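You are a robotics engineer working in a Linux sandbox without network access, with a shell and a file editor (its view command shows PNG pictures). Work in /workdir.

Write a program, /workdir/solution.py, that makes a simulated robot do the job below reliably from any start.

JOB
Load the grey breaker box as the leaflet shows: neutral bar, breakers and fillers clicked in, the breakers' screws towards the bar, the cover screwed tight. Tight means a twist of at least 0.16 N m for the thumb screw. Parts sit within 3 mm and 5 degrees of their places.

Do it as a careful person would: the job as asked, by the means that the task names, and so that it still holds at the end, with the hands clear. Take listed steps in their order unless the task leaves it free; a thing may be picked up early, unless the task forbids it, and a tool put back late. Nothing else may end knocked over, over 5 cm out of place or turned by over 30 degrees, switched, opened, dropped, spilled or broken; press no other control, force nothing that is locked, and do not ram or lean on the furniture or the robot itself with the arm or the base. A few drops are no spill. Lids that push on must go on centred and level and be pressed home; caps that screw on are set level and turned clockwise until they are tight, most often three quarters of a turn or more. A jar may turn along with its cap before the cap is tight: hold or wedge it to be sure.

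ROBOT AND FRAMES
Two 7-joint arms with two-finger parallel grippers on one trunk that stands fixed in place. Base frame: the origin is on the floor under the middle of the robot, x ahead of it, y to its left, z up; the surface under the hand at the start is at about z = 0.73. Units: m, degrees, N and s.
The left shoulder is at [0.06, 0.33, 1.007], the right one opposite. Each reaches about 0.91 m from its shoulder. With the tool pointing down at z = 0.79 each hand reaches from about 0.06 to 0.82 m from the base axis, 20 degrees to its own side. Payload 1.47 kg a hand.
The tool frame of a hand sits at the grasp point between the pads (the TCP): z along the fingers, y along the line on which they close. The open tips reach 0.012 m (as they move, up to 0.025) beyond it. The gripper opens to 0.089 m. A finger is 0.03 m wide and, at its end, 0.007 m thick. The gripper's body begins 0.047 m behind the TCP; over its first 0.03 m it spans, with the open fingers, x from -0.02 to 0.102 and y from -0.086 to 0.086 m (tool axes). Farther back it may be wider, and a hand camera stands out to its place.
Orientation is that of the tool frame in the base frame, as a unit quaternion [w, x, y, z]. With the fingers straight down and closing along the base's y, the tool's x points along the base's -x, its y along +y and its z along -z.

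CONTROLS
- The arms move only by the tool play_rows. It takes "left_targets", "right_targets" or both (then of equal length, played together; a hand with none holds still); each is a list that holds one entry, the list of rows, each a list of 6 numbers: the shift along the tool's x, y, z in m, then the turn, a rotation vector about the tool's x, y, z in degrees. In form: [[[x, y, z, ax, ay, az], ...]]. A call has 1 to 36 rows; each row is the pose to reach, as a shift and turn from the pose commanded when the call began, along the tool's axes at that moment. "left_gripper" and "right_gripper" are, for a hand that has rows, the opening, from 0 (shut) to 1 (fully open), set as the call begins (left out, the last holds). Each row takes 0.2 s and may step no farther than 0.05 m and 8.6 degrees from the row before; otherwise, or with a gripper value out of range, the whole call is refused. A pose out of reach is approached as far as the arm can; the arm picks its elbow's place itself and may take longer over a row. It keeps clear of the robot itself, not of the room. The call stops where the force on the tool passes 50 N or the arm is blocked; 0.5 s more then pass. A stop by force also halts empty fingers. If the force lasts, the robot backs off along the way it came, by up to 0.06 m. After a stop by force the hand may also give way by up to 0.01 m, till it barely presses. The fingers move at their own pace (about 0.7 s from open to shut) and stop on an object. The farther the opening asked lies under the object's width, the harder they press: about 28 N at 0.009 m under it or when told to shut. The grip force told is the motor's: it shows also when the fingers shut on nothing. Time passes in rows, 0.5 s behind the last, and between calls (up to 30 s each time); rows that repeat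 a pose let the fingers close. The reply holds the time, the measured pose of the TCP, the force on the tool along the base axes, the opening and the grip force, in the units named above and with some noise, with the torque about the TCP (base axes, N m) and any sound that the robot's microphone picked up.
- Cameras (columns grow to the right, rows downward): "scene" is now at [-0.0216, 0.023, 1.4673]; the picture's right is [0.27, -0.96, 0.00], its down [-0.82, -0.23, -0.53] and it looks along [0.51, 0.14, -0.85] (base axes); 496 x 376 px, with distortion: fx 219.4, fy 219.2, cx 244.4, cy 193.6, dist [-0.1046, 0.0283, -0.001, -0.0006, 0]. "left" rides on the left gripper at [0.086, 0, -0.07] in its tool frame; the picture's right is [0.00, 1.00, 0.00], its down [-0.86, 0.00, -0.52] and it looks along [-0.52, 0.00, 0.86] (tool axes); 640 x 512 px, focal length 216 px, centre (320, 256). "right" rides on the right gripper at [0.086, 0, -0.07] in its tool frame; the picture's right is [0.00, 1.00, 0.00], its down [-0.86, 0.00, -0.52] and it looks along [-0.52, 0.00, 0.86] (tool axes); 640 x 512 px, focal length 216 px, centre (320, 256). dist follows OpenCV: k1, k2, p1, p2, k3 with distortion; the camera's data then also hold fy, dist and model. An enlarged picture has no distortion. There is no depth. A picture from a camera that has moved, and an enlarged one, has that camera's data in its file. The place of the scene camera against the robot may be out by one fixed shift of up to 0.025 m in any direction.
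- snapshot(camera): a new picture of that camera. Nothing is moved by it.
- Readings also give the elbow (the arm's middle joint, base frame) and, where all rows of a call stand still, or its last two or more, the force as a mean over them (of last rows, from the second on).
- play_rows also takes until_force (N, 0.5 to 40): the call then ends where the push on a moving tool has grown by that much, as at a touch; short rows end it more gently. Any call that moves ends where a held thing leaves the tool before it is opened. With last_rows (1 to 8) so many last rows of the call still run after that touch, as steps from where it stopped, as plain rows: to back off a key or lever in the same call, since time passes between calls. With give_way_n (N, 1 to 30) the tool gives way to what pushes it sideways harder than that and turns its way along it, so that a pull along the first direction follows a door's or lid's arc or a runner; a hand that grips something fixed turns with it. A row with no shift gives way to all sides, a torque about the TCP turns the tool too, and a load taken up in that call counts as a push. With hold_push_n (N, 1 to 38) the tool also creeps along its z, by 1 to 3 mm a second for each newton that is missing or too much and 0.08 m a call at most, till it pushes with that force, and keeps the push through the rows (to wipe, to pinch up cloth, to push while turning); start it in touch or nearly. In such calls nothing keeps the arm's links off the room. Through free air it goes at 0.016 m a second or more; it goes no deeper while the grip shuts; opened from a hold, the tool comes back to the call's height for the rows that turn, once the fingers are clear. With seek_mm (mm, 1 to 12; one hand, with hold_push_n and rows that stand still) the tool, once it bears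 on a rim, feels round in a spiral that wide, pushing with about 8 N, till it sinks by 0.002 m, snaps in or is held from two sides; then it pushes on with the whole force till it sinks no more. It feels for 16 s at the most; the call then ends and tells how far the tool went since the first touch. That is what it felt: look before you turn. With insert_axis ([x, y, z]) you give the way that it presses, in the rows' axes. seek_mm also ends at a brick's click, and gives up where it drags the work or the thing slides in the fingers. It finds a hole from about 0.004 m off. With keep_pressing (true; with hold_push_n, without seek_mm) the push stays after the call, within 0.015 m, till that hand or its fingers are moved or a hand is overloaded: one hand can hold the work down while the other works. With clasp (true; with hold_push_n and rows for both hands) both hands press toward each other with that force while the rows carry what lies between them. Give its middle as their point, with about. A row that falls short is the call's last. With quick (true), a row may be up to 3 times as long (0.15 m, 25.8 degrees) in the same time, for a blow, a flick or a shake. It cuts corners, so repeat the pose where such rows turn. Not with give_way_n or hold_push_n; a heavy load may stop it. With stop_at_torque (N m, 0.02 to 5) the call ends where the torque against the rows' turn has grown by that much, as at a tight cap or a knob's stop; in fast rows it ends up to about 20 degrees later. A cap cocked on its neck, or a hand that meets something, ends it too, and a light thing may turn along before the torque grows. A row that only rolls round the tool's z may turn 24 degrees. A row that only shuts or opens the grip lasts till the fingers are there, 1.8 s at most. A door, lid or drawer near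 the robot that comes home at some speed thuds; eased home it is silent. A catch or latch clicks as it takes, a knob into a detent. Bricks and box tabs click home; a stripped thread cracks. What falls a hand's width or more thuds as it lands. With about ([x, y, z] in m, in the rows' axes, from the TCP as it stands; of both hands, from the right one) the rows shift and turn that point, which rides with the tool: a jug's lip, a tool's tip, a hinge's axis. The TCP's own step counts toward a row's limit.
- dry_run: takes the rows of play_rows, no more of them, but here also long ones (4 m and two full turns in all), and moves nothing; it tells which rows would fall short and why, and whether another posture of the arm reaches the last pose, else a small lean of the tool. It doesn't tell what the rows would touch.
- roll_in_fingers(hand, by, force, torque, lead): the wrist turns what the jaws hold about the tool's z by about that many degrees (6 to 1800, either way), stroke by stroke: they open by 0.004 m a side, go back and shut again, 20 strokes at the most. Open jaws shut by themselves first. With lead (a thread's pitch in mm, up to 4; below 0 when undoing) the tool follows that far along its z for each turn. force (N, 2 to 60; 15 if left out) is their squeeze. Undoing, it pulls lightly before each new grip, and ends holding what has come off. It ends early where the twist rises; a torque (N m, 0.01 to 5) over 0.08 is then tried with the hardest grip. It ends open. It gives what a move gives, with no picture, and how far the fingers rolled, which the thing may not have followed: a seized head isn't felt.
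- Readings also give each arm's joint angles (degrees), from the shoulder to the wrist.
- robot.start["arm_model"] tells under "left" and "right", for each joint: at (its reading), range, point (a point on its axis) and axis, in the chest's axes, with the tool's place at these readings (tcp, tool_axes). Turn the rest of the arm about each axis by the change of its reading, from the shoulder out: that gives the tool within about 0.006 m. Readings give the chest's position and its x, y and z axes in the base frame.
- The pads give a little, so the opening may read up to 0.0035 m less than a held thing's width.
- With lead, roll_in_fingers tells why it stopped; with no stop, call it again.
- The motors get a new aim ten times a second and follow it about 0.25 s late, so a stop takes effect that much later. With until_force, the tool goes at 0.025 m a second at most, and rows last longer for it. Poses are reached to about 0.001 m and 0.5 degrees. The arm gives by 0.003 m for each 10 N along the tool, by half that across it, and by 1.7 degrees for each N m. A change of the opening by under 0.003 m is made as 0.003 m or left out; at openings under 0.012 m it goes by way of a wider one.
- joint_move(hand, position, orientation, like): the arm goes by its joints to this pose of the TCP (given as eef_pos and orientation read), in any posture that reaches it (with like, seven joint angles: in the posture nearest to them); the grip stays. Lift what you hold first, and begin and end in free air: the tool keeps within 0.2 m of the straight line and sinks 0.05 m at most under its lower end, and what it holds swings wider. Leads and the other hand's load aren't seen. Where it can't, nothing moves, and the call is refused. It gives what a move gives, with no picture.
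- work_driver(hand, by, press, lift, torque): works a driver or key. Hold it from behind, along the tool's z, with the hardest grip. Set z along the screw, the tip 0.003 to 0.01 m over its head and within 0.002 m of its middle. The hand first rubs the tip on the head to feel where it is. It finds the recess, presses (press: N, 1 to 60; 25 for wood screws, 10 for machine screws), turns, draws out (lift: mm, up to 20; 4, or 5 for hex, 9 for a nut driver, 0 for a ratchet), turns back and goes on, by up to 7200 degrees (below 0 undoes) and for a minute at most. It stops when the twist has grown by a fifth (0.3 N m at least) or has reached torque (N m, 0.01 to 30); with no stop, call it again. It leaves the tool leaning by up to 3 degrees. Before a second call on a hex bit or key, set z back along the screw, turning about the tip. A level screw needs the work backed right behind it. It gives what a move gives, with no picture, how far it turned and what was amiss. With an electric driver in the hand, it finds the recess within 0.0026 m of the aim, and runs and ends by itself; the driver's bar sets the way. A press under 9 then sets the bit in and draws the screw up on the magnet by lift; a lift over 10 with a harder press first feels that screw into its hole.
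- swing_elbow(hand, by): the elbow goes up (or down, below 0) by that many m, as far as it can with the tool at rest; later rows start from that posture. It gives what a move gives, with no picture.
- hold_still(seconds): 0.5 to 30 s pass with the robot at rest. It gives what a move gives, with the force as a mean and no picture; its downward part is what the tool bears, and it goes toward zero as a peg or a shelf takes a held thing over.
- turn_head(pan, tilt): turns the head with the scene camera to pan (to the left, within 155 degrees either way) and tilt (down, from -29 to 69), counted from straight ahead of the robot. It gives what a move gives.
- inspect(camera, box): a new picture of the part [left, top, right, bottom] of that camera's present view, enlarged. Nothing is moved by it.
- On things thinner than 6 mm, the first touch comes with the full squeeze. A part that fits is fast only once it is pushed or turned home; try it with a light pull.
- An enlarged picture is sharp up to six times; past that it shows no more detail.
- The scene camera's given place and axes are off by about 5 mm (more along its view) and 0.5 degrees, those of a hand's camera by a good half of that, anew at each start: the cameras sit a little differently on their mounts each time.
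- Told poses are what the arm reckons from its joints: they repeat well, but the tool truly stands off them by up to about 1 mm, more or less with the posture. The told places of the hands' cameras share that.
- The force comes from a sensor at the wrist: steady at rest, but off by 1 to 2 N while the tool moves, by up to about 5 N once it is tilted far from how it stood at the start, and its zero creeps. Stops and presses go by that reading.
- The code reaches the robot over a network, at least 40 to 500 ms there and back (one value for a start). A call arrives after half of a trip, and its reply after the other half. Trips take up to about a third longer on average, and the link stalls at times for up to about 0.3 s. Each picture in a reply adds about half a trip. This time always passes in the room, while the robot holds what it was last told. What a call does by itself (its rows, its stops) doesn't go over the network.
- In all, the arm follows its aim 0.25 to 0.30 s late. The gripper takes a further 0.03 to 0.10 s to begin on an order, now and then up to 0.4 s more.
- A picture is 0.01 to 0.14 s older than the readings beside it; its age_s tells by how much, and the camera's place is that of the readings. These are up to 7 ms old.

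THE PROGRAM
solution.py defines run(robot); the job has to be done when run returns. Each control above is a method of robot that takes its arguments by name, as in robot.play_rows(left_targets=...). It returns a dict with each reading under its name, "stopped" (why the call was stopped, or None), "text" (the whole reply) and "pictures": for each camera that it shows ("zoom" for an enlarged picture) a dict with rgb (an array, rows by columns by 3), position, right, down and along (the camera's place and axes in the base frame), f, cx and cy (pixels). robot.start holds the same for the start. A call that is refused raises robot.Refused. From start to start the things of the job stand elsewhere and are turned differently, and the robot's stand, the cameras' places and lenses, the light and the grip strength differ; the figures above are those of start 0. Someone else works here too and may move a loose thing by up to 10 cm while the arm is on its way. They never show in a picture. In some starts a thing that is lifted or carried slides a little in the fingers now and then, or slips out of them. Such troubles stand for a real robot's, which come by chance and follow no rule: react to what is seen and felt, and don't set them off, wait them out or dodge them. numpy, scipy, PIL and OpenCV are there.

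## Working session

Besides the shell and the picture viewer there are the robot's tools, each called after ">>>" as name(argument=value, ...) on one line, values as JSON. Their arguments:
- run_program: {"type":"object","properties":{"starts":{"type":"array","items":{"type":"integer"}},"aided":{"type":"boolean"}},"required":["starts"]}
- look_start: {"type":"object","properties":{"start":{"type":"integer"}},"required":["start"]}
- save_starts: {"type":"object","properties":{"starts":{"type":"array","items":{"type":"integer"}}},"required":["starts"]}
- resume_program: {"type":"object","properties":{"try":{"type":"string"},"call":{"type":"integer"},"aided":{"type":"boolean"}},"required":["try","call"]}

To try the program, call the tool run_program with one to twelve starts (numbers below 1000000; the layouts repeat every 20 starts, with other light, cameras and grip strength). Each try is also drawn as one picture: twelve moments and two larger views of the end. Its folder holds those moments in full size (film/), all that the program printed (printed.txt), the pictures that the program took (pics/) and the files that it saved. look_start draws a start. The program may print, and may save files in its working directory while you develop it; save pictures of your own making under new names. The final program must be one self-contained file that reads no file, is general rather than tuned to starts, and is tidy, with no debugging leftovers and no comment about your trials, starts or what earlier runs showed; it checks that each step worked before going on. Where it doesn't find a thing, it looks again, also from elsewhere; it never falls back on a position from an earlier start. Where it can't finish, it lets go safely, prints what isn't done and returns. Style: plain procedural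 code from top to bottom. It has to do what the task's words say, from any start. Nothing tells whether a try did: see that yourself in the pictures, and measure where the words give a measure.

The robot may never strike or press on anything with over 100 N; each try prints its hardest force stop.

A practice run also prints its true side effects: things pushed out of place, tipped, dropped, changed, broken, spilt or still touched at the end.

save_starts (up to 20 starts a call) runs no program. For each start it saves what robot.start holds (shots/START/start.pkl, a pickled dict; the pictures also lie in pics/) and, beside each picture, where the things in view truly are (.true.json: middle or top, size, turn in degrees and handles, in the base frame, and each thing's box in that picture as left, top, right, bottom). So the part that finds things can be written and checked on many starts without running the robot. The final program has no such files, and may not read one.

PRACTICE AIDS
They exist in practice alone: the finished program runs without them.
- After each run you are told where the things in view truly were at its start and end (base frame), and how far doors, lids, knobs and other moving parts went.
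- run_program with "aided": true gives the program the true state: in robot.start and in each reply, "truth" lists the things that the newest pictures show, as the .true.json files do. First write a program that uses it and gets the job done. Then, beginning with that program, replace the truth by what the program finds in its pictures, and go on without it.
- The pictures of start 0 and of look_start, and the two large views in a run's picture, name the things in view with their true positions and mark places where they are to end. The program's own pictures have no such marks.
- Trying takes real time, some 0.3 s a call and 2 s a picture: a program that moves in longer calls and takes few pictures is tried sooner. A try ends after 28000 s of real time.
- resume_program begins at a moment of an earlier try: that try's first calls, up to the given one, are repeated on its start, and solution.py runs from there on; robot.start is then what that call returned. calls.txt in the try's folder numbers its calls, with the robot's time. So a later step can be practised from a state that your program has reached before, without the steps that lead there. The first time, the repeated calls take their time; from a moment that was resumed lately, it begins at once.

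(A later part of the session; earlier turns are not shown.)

```bash
cd /workdir; wc -l src/*; cat src/a_geometry.py src/b_shapes.py
```

```text
   94 src/a_geometry.py
  192 src/b_shapes.py
  198 src/c_contours.py
   37 src/d_clearance.py
   86 src/e_motion.py
   50 src/f_looking.py
  277 src/g_finding.py
   61 src/h_world.py
  225 src/i_grasps.py
  272 src/j_travel.py
  173 src/k_handling.py
  305 src/l_job.py
   50 src/z_run.py
 2020 total
import contextlib
import functools
import itertools

import cv2
import numpy as np
from scipy.linalg import block_diag
from scipy.ndimage import gaussian_filter
from scipy.spatial import ConvexHull
from scipy.spatial.transform import Rotation

MM = 0.001
BOARD_Z = 0.742
HANDS = ("left", "right")
OTHER = {"left": "right", "right": "left"}
SIDE = {"left": 1.0, "right": -1.0}
BREAKERS = ("green", "red", "blue")


class Mishap(Exception):
    """A step did not go as planned."""


# ---------------------------------------------------------------- poses (4 x 4 matrices)

def frame(axes=None, origin=(0.0, 0.0, 0.0)):
    pose = np.eye(4)
    if axes is not None:
        pose[:3, :3] = axes
    pose[:3, 3] = origin
    return pose


def shift(x=0.0, y=0.0, z=0.0):
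    return frame(None, (x, y, z))


def turn(axis, degrees):
    return frame(Rotation.from_euler(axis, degrees, degrees=True).as_matrix())


def inverse(pose):
    axes = np.swapaxes(pose[..., :3, :3], -1, -2)
    result = np.zeros_like(pose)
    result[..., :3, :3] = axes
    result[..., :3, 3] = -np.einsum("...ij,...j->...i", axes, pose[..., :3, 3])
    result[..., 3, 3] = 1.0
    return result


def carry(pose, points):
    return np.asarray(points) @ pose[:3, :3].T + pose[:3, 3]


def unit(vectors):
    return vectors / np.maximum(np.linalg.norm(vectors, axis=-1, keepdims=True), 1e-12)


def rotation_vector(axes):
    return Rotation.from_matrix(axes).as_rotvec()


def nudged(pose, step, pivot):
    """The pose shifted by step[:3] and turned by the rotation vector step[3:] about pivot."""
    axes = Rotation.from_rotvec(step[3:]).as_matrix()
    return frame(axes, pivot + step[:3] - axes @ pivot) @ pose


def step_between(pose, goal, point):
    """The step that nudges the pose onto the goal, about a point that rides with it."""
    return np.r_[carry(goal, point) - carry(pose, point), rotation_vector(goal[:3, :3] @ pose[:3, :3].T)]


def apart(first, second, point=(0.0, 0.0, 0.0)):
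    """Distance (m) between two poses at a point that rides with them, and the angle (degrees)."""
    angle = np.linalg.norm(rotation_vector(first[:3, :3].T @ second[:3, :3]))
    return np.linalg.norm(carry(first, point) - carry(second, point)), np.degrees(angle)


def placed(pose, x=0.0, y=0.0, z=0.0):
    """The pose shifted along its own axes, in mm."""
    return pose @ shift(x * MM, y * MM, z * MM)


def heading(pose):
    return np.degrees(np.arctan2(pose[1, 0], pose[0, 0]))


def upright(pose):
    """Whether the pose's z axis stands about plumb, either way up."""
    return abs(pose[2, 2]) > 0.9


DOWN = frame(np.diag([-1.0, 1.0, -1.0]))


# ---------------------------------------------------------------- shapes of the things (mm)

# Colours as log brightness, log red/green and log blue/green.
COLOURS = {
    "board": (4.80, 0.24, -0.32), "black": (3.95, 0.02, 0.00), "grey": (4.85, 0.00, 0.03),
    "white": (5.35, 0.01, -0.03), "red": (4.35, 1.15, -0.10), "blue": (4.30, -0.55, 0.65),
    "green": (4.35, -0.65, -0.55), "copper": (4.45, 0.60, -0.55), "wood": (5.10, 0.12, -0.38),
    "hole": (4.00, 0.12, -0.15), "hand": (3.60, 0.02, 0.00), "shade": (4.10, 0.00, 0.03),
    "tray": (3.70, 0.02, 0.00)}
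COLOUR_INDEX = {name: index for index, name in enumerate(COLOURS)}
COLOUR_TABLE = np.array(list(COLOURS.values()))

PITCH = 25.4
SLOT_Y = 15.2
SLOT_Z = 12.5
HOLDER_Y = -52.2
HOLDER_Z = 30.0
RIM_Z = 62.0
COVER_TOP = 9.0
COVER_SEAT = shift(z=0.056)
BOARD = (-175, 685), (-255, 105), (-12, 0)
HOLES = [(-146.5, -71.5), (146.5, 71.5), (146.5, -71.5), (-146.5, 71.5)]


def solid(corners, colour):
    """A convex solid: its planes, and its edges with the normals of the two faces at each."""
    corners = np.array(corners, float) * MM
    hull = ConvexHull(corners)
    normals = hull.equations[:, :3]
    edges = [(*corners[np.delete(face, k)], normals[i], normals[j])
             for i, face in enumerate(hull.simplices) for k, j in enumerate(hull.neighbors[i])
             if i < j and normals[i] @ normals[j] < 0.99999]
    planes = np.unique(np.round(hull.equations, 6) + 0.0, axis=0)
    return {"corners": corners, "faces": corners[hull.simplices], "normals": normals,
            "planes": planes, "edges": np.array(edges), "colour": COLOUR_INDEX[colour]}


def block(x, y, z, colour, top=(0, 0), foot=(0, 0)):
    """A box over the ranges x, y, z; top and foot are chamfers as (inset, height)."""
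    levels = {(z[0], foot[0]), (z[0] + foot[1], 0), (z[1] - top[1], 0), (z[1], top[0])}
    return solid([(a, b, height) for height, inset in sorted(levels)
                  for a in (x[0] + inset, x[1] - inset) for b in (y[0] + inset, y[1] - inset)], colour)


def drum(x, y, radius, z, colour, sides=12, chamfer=0):
    angles = np.arange(sides) * 2 * np.pi / sides
    radius = radius * 2 / (1 + np.cos(np.pi / sides))
    levels = {(z[0], radius), (z[1] - chamfer, radius), (z[1], radius - chamfer)}
    return solid([(x + size * np.cos(a), y + size * np.sin(a), height)
                  for height, size in sorted(levels) for a in angles], colour)


def span(half, middle=0.0):
    return middle - half, middle + half


def shape(solids, boxes, spacing=3.0):
    """Solids for seeing, sampled along their edges, and plain boxes for keeping clear."""
    planes = np.tile([0.0, 0.0, 0.0, -1.0], (len(solids), max(len(s["planes"]) for s in solids), 1))
    samples, owners = [], []
    for index, piece in enumerate(solids):
        planes[index, :len(piece["planes"])] = piece["planes"]
        for start, end, first, second in piece["edges"]:
            length = np.linalg.norm(end - start)
            count = max(round(length / (spacing * MM)), int(length > 1.2 * MM))
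            for share in (np.arange(count) + 0.5) / max(count, 1):
                samples.append((start + share * (end - start), (end - start) / length, first, second))
                owners.append(index)
    corners = np.vstack([s["corners"] for s in solids])
    middle = (corners.min(0) + corners.max(0)) / 2
    limits = np.array(boxes, float) * MM
    return {"solids": solids, "planes": planes, "colours": np.array([s["colour"] for s in solids]),
            "samples": np.array(samples), "owners": np.array(owners),
            "corners": corners[ConvexHull(corners).vertices], "middle": middle,
            "radius": np.linalg.norm(corners - middle, axis=1).max(),
            "box middles": limits.mean(2), "box halves": (limits[:, :, 1] - limits[:, :, 0]) / 2}


def breaker_shape(poles, colour):
    """x across, y along (the screw at -y), z up from the foot."""
    half = (poles * PITCH - 0.6) / 2
    toggle = span(half - 5), (3.2, 11.8), (63.2, 72.5)
    solids = [block(span(half), span(37.5), (0, 45), "black", top=(1, 2), foot=(2, 6)),
              block(span(half), span(22), (45, 63.2), colour, top=(1, 2)),
              block(*toggle, "black", top=(0.8, 2))]
    solids += [drum((pole - (poles - 1) / 2) * PITCH, -30, 4.3, (45, 47), "white") for pole in range(poles)]
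    return shape(solids, [(span(half), span(37.5), (0, 45)), (span(half), span(22), (45, 63.2)), toggle])


def housing_shape():
    """x along the row of slots, y away from the neutral bar, z up from the underside."""
    walls = [(span(160), (-85, -81.5), (0, RIM_Z)), (span(160), (81.5, 85), (0, RIM_Z)),
             ((-160, -156.5), span(81.5), (0, RIM_Z)), ((156.5, 160), span(81.5), (0, RIM_Z))]
    floor = span(156.5), span(81.5), (0, 4)
    bosses = [(span(10, x), span(10, y), (RIM_Z - 20, RIM_Z)) for x, y in HOLES]
    rails = [(span(132), span(2.8, SLOT_Y + side * 40.6), (4, 20)) for side in (-1, 1)]
    tray = span(128), span(38.5, SLOT_Y), (4, 11.6)
    holder = span(59), span(9, HOLDER_Y), (4, HOLDER_Z)
    clips = [(span(10.5, end * 45), span(1.7, HOLDER_Y + side * 7.3), (HOLDER_Z, 36))
             for end in (-1, 1) for side in (-1, 1)]
    solids = [block(*box, "grey") for box in walls + bosses]
    solids += [block(*floor, "shade"), block(*tray, "tray"), block(*holder, "tray")]
    solids += [block(*box, "tray", top=(2, 4)) for box in rails]
    solids += [block(span(1, k * PITCH), span(38.5, SLOT_Y), (11.6, 17), "tray") for k in range(-5, 6)]
    solids += [block(span(7, (k - 4.5) * PITCH), span(11, 33.6), (11.6, 11.7), "copper")
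               for k in range(10)]
    solids += [drum(x, y, 3.1, (RIM_Z, RIM_Z + 0.05), "hole") for x, y in HOLES]
    inside = span(131), span(43, SLOT_Y), (4, 20)
    return shape(solids, walls + bosses + clips + [floor, inside, holder], spacing=6.0)


def cover_shape():
    """Axes as the housing's, z up from the lower edge of its lip."""
    z = (0, COVER_TOP)
    window = span(23, SLOT_Y)
    plate = [(span(164), (-89, window[0]), z), (span(164), (window[1], 89), z),
             ((-164, -128), window, z), ((128, 164), window, z)]
    handles = [(span(5.6, end * 149), span(25), (COVER_TOP, 29)) for end in (-1, 1)]
    solids = [block(x, y, (COVER_TOP - 0.7, COVER_TOP), "grey") for x, y, _ in plate]
    solids += [block(span(164), sorted((side * 86, side * 89)), z, "grey") for side in (-1, 1)]
    solids += [block(sorted((end * 161, end * 164)), span(86), z, "grey") for end in (-1, 1)]
    solids += [block(*box, "black", top=(1, 1)) for box in handles]
    solids += [block(span(100), span(20, -45), (COVER_TOP, COVER_TOP + 0.1), "white")]
    solids += [drum(x, y, 3.5, (COVER_TOP, COVER_TOP + 0.05), "hole") for x, y in HOLES]
    return shape(solids, plate + handles, spacing=6.0)


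def bar_shape():
    """x along, z up from the underside (the screws on top)."""
    body = span(55), span(5), (0, 16)
    screws = [drum(k * 11.6, 0, 3, (16, 18), "white", 8) for k in range(-4, 5)]
    return shape([block(*body, "white", foot=(0.8, 1.2))] + screws, [body])


def filler_shape():
    boxes = [(span(10.5), span(22.5), (0, 8.5)), (span(12.2), span(26.9), (8.5, 11)), (span(7), span(13), (11, 27))]
    return shape([block(*box, "black", top=(1, 1) if box is boxes[2] else (0, 0)) for box in boxes], boxes, 2.0)


def screw_shape():
    """z up from the tip of the shank."""
    solids = [drum(0, 0, 2.4, (0, 8.5), "white", 8), drum(0, 0, 6.8, (8.5, 13), "white", 16),
              drum(0, 0, 11.4, (13, 24.5), "black", 24, 1.3)]
    return shape(solids, [(span(3), span(3), (0, 13)), (span(11.5), span(11.5), (13, 25))], 2.0)


def board_shape():
    """The board under the kit, in the axes of the cover on its rest, z up from the board's face."""
    rests = [(span(5, end * 110), span(75), (0, 20)) for end in (-1, 1)]
    rack = span(40, 613), span(40, 5), (0, 20)
    solids = [block(*BOARD, "board")] + [block(*box, "wood") for box in rests + [rack]]
    return shape(solids, [rack] + rests, spacing=10.0)


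def plain_shape(*boxes):
    return shape([block(*box, "wood") for box in boxes], boxes, spacing=500.0)


SHAPES = {"red": breaker_shape(1, "red"), "blue": breaker_shape(1, "blue"), "green": breaker_shape(2, "green"),
          "housing": housing_shape(), "cover": cover_shape(), "bar": bar_shape(),
          "filler": filler_shape(), "screw": screw_shape(), "board": board_shape()}
GROUND = plain_shape(BOARD, ((-330, 845), (-268, 330), (-60, -12)))
LEAFLET = plain_shape(((-170, 620), (0, 60), (0, 380)))


def tip_depth(width):
    """How far the fingertips reach beyond the TCP at this opening."""
    return np.sqrt(0.055 ** 2 - (width / 2 - 0.009) ** 2) - 0.030


def gripper_boxes(width):
    """The fingers, their links, the body, the camera and the wrist in the tool frame (mm)."""
    gap, tip = width / 2 / MM, tip_depth(width) / MM
    knuckle = np.interp(gap, (0, 13, 26, 44.5), (51, 64, 74, 86))
    front = np.interp(gap, (0, 13, 26, 44.5), (-32, -36, -42, -52))
    finger = [(span(15), (gap, gap + 7), (tip - 39, tip)),
              (span(8.5), (gap + 7, gap + 13), (tip - 40, tip - 9)),
              (span(14), (max(gap - 3, 0), gap + 19), (-48, tip - 39)),
              (span(12), (gap + 19, gap + 33), (-62, tip - 45)),
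              (span(7), (gap + 33, knuckle), (-90, front))]
    boxes = finger + [(x, (-y[1], -y[0]), z) for x, y, z in finger]
    return boxes + [((-24, 32), span(52), (-85, -47)), (span(38), span(52), (-160, -85)),
                    ((-59, -30), span(17), (-122, -80)), ((70, 111), span(14), (-102, -65)),
                    ((36, 88), span(8), (-128, -86)), (span(50), span(50), (-290, -160))]


@functools.cache
def gripper_shape(millimetres):
    boxes = gripper_boxes(millimetres * MM)
    return shape([block(*box, "hand") for box in boxes], boxes, spacing=200.0)
```

```bash
cd /workdir; cat src/i_grasps.py src/d_clearance.py; cat dev/t24.py
```

```text
# ---------------------------------------------------------------- ways of holding the things

OPEN_BY = 0.012
CARRY, SEAT, TURN = range(3)
AXES = {"x": np.array([1.0, 0, 0]), "y": np.array([0, 1.0, 0]), "z": np.array([0, 0, 1.0])}


def family(closing, between, approaches, depth, laterals, tilts, cost=0.0, use=CARRY):
    """Grasps that close along an axis between two faces (mm), with the fingertips at depth along the approach.

    laterals are places along the third axis, tilts are turns about the closing axis.
    use tells what they are good for: to carry the thing, also to seat it, or also to screw it in.
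    """
    found = []
    for name in approaches.split():
        approach = AXES[name[1]] * (1 if name[0] == "+" else -1)
        across = np.abs(np.cross(approach, AXES[closing]))
        width = (between[1] - between[0]) * MM
        for lateral, tilt, side in itertools.product(laterals, np.radians(tilts), (1, -1)):
            tip = AXES[closing] * np.mean(between) + across * lateral + approach * (depth - 15 * abs(np.sin(tilt)))
            y, z = side * AXES[closing], approach * np.cos(tilt) + across * np.sin(tilt)
            pose = frame(np.c_[np.cross(y, z), y, z], tip * MM - z * tip_depth(width))
            found.append((pose, width, cost + abs(tilt), use))
    return found


def breaker_grasps(half):
    depth = half - 3 if half < 20 else 6
    return (family("y", span(22), "-z", -48.5, (-6, 6), (0,), use=SEAT)
            + family("y", span(22), "-z", -48.5, (-6, 6), (-20, 20))
            + family("y", span(37.5), "+x -x", depth, (15, 24), (-30, -15, 0, 15, 30))
            + family("y", span(22), "+x -x", depth, (63,), (0, -20), 1.5)
            + family("z", (0, 63.2), "+x -x", depth, (-17,), (0, 20), 1.0)
            + family("z", (0, 45), "+x -x", depth, (40,), (0, -20), 2.0)
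            + family("x", span(half), "-z", -38, (-10, 10), (-20, 0, 20), 0.5)
            + family("x", span(half), "+y -y", -15, (16, 28), (0, 25), 0.5))


@functools.cache
def grasps(name):
    """The tool's poses in the thing's frame, the widths, the costs and what they are good for."""
    if name in BREAKERS:
        found = breaker_grasps(25.1 if name == "green" else 12.4)
    elif name == "bar":
        found = (family("y", span(5), "-z", -5, (-12, 0, 12), (0,), use=SEAT)
                 + family("z", (0, 17), "+y -y", 3.5, (-36, -20, 20, 36), (-30, -15, 0, 15, 30))
                 + family("y", span(5), "+z", 14, (-36, 36), (-30, 0, 30), 0.5)
                 + family("y", span(5), "-z", -4, (-36, 36), (-30, 0, 30), 0.5))
    elif name == "filler":
        found = (family("y", span(13.9), "-z", -19.5, (0,), (0,), use=SEAT)
                 + family("y", span(13.9), "-z", -19.5, (0,), (-25, 25))
                 + family("x", span(7), "-z", -13, (0,), (-25, 0, 25), 0.5)
                 + family("y", span(26.9), "+x -x", 7, (-1, 6), (-20, 0, 20), 1.0)
                 + family("y", span(26.9), "+z", 12, (0,), (-30, 0, 30), 1.0)
                 + family("x", span(12.2), "+y -y", -10, (-1,), (0, 30), 1.0))
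    elif name == "screw":
        head = "y", span(11.45)
        found = (family(*head, "-z", -14.5, (0,), (0,), use=TURN) + family(*head, "-z", -8, (0,), (-27, 27), 4.0, SEAT)
                 + family(*head, "+x -x", 9.4, (18.7,), (-20,))
                 + family(*head, "+z", 23, (7,), (30,)) + family(*head, "+z", 23, (-7,), (-30,)))
        found = [(turn("z", yaw) @ pose, *rest) for pose, *rest in found for yaw in range(0, 180, 30)]
    elif name == "housing":
        found = [grasp for wall in ((-85, -81.5), (81.5, 85))
                 for grasp in family("y", wall, "-z", -44, (0,), (-20, 0, 20))]
    elif name == "cover":
        found = family("y", (SLOT_Y + 23, 89), "-z", -1.2, (0,), (0,))
    else:
        found = family("y", span(25), "-z", -11, (-149, 149), range(-40, 41, 10))
    return tuple(np.array(column) for column in zip(*found))


def opened(width):
    return min(width + OPEN_BY, FULL_WIDTH)


def gripper_gaps(poses, widths, scene, limit=0.012):
    """The clearance of the gripper at each pose, at the opening given for it."""
    sizes, gaps = np.round(np.asarray(widths) / MM).astype(int), np.zeros(len(poses))
    for size in np.unique(sizes):
        gaps[sizes == size] = clearance(gripper_shape(int(size)), poses[sizes == size], scene, limit)
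    return gaps


def crowding(gaps, least, ample=0.010):
    return np.where(gaps < least, np.inf, 3 * np.clip((ample - gaps) / (ample - least), 0, 1) ** 2)


def strain(world, hand, poses):
    """What it costs to have the tool at these poses; infinite where it cannot go."""
    stretch, roll = wrist_state(hand, poses)
    cost = 15 * np.maximum(stretch - 0.56, 0) + np.maximum(np.abs(roll) - 100, 0) / 35
    for barred in world["barred"][hand]:
        near = np.linalg.norm(poses[..., :3, 3] - barred[:3, 3], axis=-1) < 0.04
        alike = (poses[..., :3, :3] * barred[:3, :3]).sum((-1, -2)) > 2.93
        cost = np.where(near & alike, np.inf, cost)
    return np.where((stretch > 0.645) | (np.abs(roll) > 168), np.inf, cost)


def backed_off(poses):
    """Where the tool waits and looks before it goes in for a grasp."""
    return poses @ shift(z=-0.105)


def working_costs(world, hand, poses, widths, fixed, loose, extra=()):
    """The costs of closing or opening the fingers at these poses, with the ways in and out."""
    cost = np.where(poses[:, 2, 2] > -0.72, np.inf, 2 * (1 + poses[:, 2, 2]))
    cost += np.max([strain(world, hand, place) for place in (poses, backed_off(poses), shift(z=0.085) @ poses,
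                                                             *(poses @ step for step in extra))], 0)
    wide = np.minimum(widths + OPEN_BY, FULL_WIDTH)
    checks = [(poses, widths), (poses, wide), *((poses @ step, wide) for step in extra)]
    checks += [(poses @ shift(z=-back), wide) for back in (0.02, 0.05)]
    checks += [(shift(z=up) @ poses, wide) for up in (0.02, 0.05)]
    gaps = np.full(len(poses), 0.012)
    for places, openings in checks:
        live = np.isfinite(cost) & (gaps >= 0.003)
        gaps[live] = np.min([gaps[live], gripper_gaps(places[live], openings[live], fixed) + 0.0022,
                             gripper_gaps(places[live], openings[live], loose)], 0)
    return cost + crowding(gaps, 0.003)


def meeting_poses(world, hand, own, others):
    """Poses of a thing in the air at which both hands lean in alike, one with its own grasp, one with the others."""
    middle, between = unit(own[:3, 2] + others[:, :3, 2]), unit(own[:3, 2] - others[:, :3, 2])
    wanted = np.c_[(0.0, 0.0, -1.0), (0.0, -SIDE[hand], 0.0), (-SIDE[hand], 0.0, 0.0)]
    axes = wanted @ np.stack([middle, between, np.cross(middle, between)], 1)
    poses = np.tile(np.eye(4), (len(others), 1, 1))
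    poses[:, :3, :3] = axes
    poses[:, :3, 3] = world["meeting"] - np.einsum("nij,nj->ni", axes, (own[:3, 3] + others[:, :3, 3]) / 2)
    return poses


def meeting_costs(world, hand, own, width, table):
    """The costs of a handover between a hand with its own grasp and the other hand with each grasp."""
    others, widths, costs, _ = table
    cosines = others[:, :3, 2] @ own[:3, 2]
    poses = meeting_poses(world, hand, own, others)
    cost = np.where(np.abs(cosines) > 0.72, np.inf, 2.0 + costs + np.abs(cosines))
    cost += strain(world, hand, poses @ own) + strain(world, OTHER[hand], poses @ others)
    live = np.isfinite(cost)
    gaps = gripper_gaps(others[live], np.minimum(widths[live] + OPEN_BY, FULL_WIDTH),
                        [(gripper_shape(round(opened(width) / MM)), own)], 0.016)
    cost[live] += crowding(gaps, 0.005, 0.016)
    return cost


def table_for(thing):
    """The thing's grasps; if it is held, the grip as it is comes last."""
    table = grasps(thing["kind"])
    if thing["state"] not in HANDS:
        return table
    last = thing["grip"], thing["width"], 0.0, thing["use"]
    return tuple(np.concatenate([column, [entry]]) for column, entry in zip(table, last))


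def cheapest(costs, count):
    return [index for index in np.argsort(costs)[:count] if np.isfinite(costs[index])]


def twists(poses, *angles):
    """The tool's steps that turn a screw clockwise about its axis, for each of its grasps."""
    return [inverse(poses) @ turn("z", -angle) @ poses for angle in angles]


def plan(world, thing, goals, use, ignored=()):
    """The cheapest way to bring a thing to one of the goals, by up to two handovers.

    Gives the cost, the (hand, grasp) pairs in their order and the goal.
    """
    table = poses, widths, costs, uses = table_for(thing)
    fixed, loose = fixtures(world, thing), shapes_of(world, small_loose(world), thing, *ignored)
    usable, screw = np.flatnonzero(uses >= use), thing["kind"] == "screw"
    strokes = twists(np.tile(poses[usable], (len(goals), 1, 1)), 50, -50) if screw and use > CARRY else []
    begin, end, chosen = {}, {}, {}
    for hand in HANDS:
        begin[hand], end[hand] = np.full((2, len(poses)), np.inf)
        if thing["state"] == hand:
            begin[hand][-1] = 0.0
        elif thing["state"] == "loose":
            undoing = twists(poses, -60) if screw and thing["pose"][2, 2] > 0.9 and use < TURN else []
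            begin[hand] = costs + working_costs(world, hand, thing["pose"] @ poses, widths, fixed, loose, undoing)
        there = (np.array(goals)[:, None] @ poses[usable]).reshape(-1, 4, 4)
        each = working_costs(world, hand, there, np.tile(widths[usable], len(goals)), fixed, loose, strokes)
        each = each.reshape(len(goals), -1) + 0.02 * np.arange(len(goals))[:, None]
        chosen[hand] = np.zeros(len(poses), int)
        end[hand][usable], chosen[hand][usable] = each.min(0), each.argmin(0)
    options = [(begin[hand][k] + end[hand][k], [(hand, k)]) for hand in HANDS
               for k in cheapest(begin[hand] + end[hand], 1)]
    passable = thing["kind"] in MAIN_CLASS and not screw and not (options and thing["state"] in HANDS)
    for hand in HANDS if passable else ():
        firsts, lasts = cheapest(begin[hand], 16), cheapest(end[hand], 6)
        rows = {k: meeting_costs(world, hand, poses[k], widths[k], table) for k in firsts + lasts if firsts}
        for first in firsts:
            so_far = begin[hand][first] + rows[first]
            options += [((so_far + end[OTHER[hand]])[k], [(hand, first), (OTHER[hand], k)])
                        for k in cheapest(so_far + end[OTHER[hand]], 1)]
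            options += [((so_far + rows[last])[k] + end[hand][last], [(hand, first), (OTHER[hand], k), (hand, last)])
                        for last in lasts for k in cheapest(so_far + rows[last], 1)]
    if not options:
        return np.inf, [], None
    cost, steps = min(options, key=lambda option: option[0])
    return cost, steps, goals[chosen[steps[-1][0]][steps[-1][1]]]


def free_places(world, thing, lies, reserved=(), count=5):
    """Poses in which the thing can be set down, in one of the given lies; the handiest first."""
    form, board = SHAPES[thing["kind"]], world["board"]
    spots = [(x, y, 0.0) for x in np.arange(-0.12, 0.64, 0.015) for y in np.arange(-0.20, 0.05, 0.015)]
    if thing["kind"] in MAIN_CLASS:
        spots += [(x, y, -0.012) for x in (-0.26, 0.77) for y in np.arange(-0.19, 0.05, 0.03)]
    spots = carry(board, spots)
    poses = np.array([[shift(*spot) @ lie for lie in lies] for spot in spots])
    scene = fixtures(world, thing)[1:] + shapes_of(world, small_loose(world), thing) + list(reserved)
    gaps = clearance(form, poses, scene, 0.035).reshape(poses.shape[:2])
    hovers = np.array([shift(*spot) @ shift(z=0.06) @ DOWN for spot in spots])
    stretch = np.max([wrist_state(hand, hovers)[0] for hand in HANDS], 0)
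    cost = 100 * (0.035 - gaps.mean(1)) + 12 * np.maximum(stretch - 0.5, 0)
    cost[gaps.max(1) < 0.010] = np.inf
    places = []
    for _ in range(count):
        for best in cheapest(cost, 1):
            places += list(poses[best][gaps[best] >= max(0.010, gaps[best].max() - 0.012)])
            cost[np.linalg.norm(spots - spots[best], axis=1) < 0.05] = np.inf
    return places


# ---------------------------------------------------------------- keeping clear

def boxes_of(scene):
    """The plain boxes of (shape, pose) pairs: their middles, axes and half sizes."""
    return (np.vstack([carry(pose, form["box middles"]) for form, pose in scene]),
            np.vstack([np.tile(pose[:3, :3], (len(form["box middles"]), 1, 1)) for form, pose in scene]),
            np.vstack([form["box halves"] for form, _ in scene]))


def clearance(form, poses, scene, limit=0.012):
    """For each pose of the shape, its least gap to the scene (below 0: they overlap), up to limit."""
    poses = np.reshape(poses, (-1, 4, 4))
    result = np.full(len(poses), limit)
    if not scene or not len(poses):
        return result
    middles, axes, halves = boxes_of(scene)
    for own_middle, own_half in zip(form["box middles"], form["box halves"]):
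        offsets = middles[None] - (poses[:, :3, :3] @ own_middle + poses[:, :3, 3])[:, None]
        theirs = np.einsum("pbi,bij->pbj", offsets, axes)
        near = (np.abs(theirs) - halves).max(2) < np.linalg.norm(own_half) + limit
        which, box = np.nonzero(near & (result > -0.003)[:, None])
        own = np.einsum("ni,nij->nj", offsets[which, box], poses[which, :3, :3])
        cosines = np.swapaxes(poses[which, :3, :3], 1, 2) @ axes[box]
        sizes, other = np.abs(cosines), halves[box]
        gaps = np.maximum((np.abs(own) - own_half - np.einsum("nij,nj->ni", sizes, other)).max(1),
                          (np.abs(theirs[which, box]) - other - own_half @ sizes).max(1))
        for i, j in np.ndindex(3, 3):
            i1, i2, j1, j2 = (i + 1) % 3, (i + 2) % 3, (j + 1) % 3, (j + 2) % 3
            gap = (np.abs(own[:, i2] * cosines[:, i1, j] - own[:, i1] * cosines[:, i2, j])
                   - own_half[i1] * sizes[:, i2, j] - own_half[i2] * sizes[:, i1, j]
                   - other[:, j1] * sizes[:, i, j2] - other[:, j2] * sizes[:, i, j1])
            sine = np.sqrt(np.maximum(1 - cosines[:, i, j] ** 2, 1e-9))
            gaps = np.where(sine > 0.05, np.maximum(gaps, gap / sine), gaps)
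        np.minimum.at(result, which, gaps)
    return result
from lib import *
V,marks,final=load_log('021_start56')
st=marks[10][2]
for deg in (55,90,180):
  for spot,yaw in (((0.45,-0.2,BOARD_Z),20),((0.42,0.25,BOARD_Z),130),((0.56,-0.1,0.807),250)):
    w=world_of(st); t=[t for t in w['things'] if t['kind']=='screw'][0]
    t['pose']=shift(*spot)@turn('z',yaw)@lying('screw','x',deg); t0=time.time()
    r=[plan(w,t,hole_goals(w,h),SEAT)[:2] for h in HOLES]; t1=time.time()
    a=plan(w,t,aside_goals(w,t),CARRY)
    print(deg,spot,[(round(c,1),[(h[0],int(k)) for h,k in s]) for c,s in r],'aside',round(a[0],1),a[1],a[2] is not None and round(np.degrees(np.arccos(a[2][2,2]))),'%.1fs %.1fs'%((t1-t0)/4,time.time()-t1))
w=world_of(st); t=[t for t in w['things'] if t['kind']=='screw'][0]
print([plan(w,t,hole_goals(w,h),SEAT)[:2] for h in HOLES])
```

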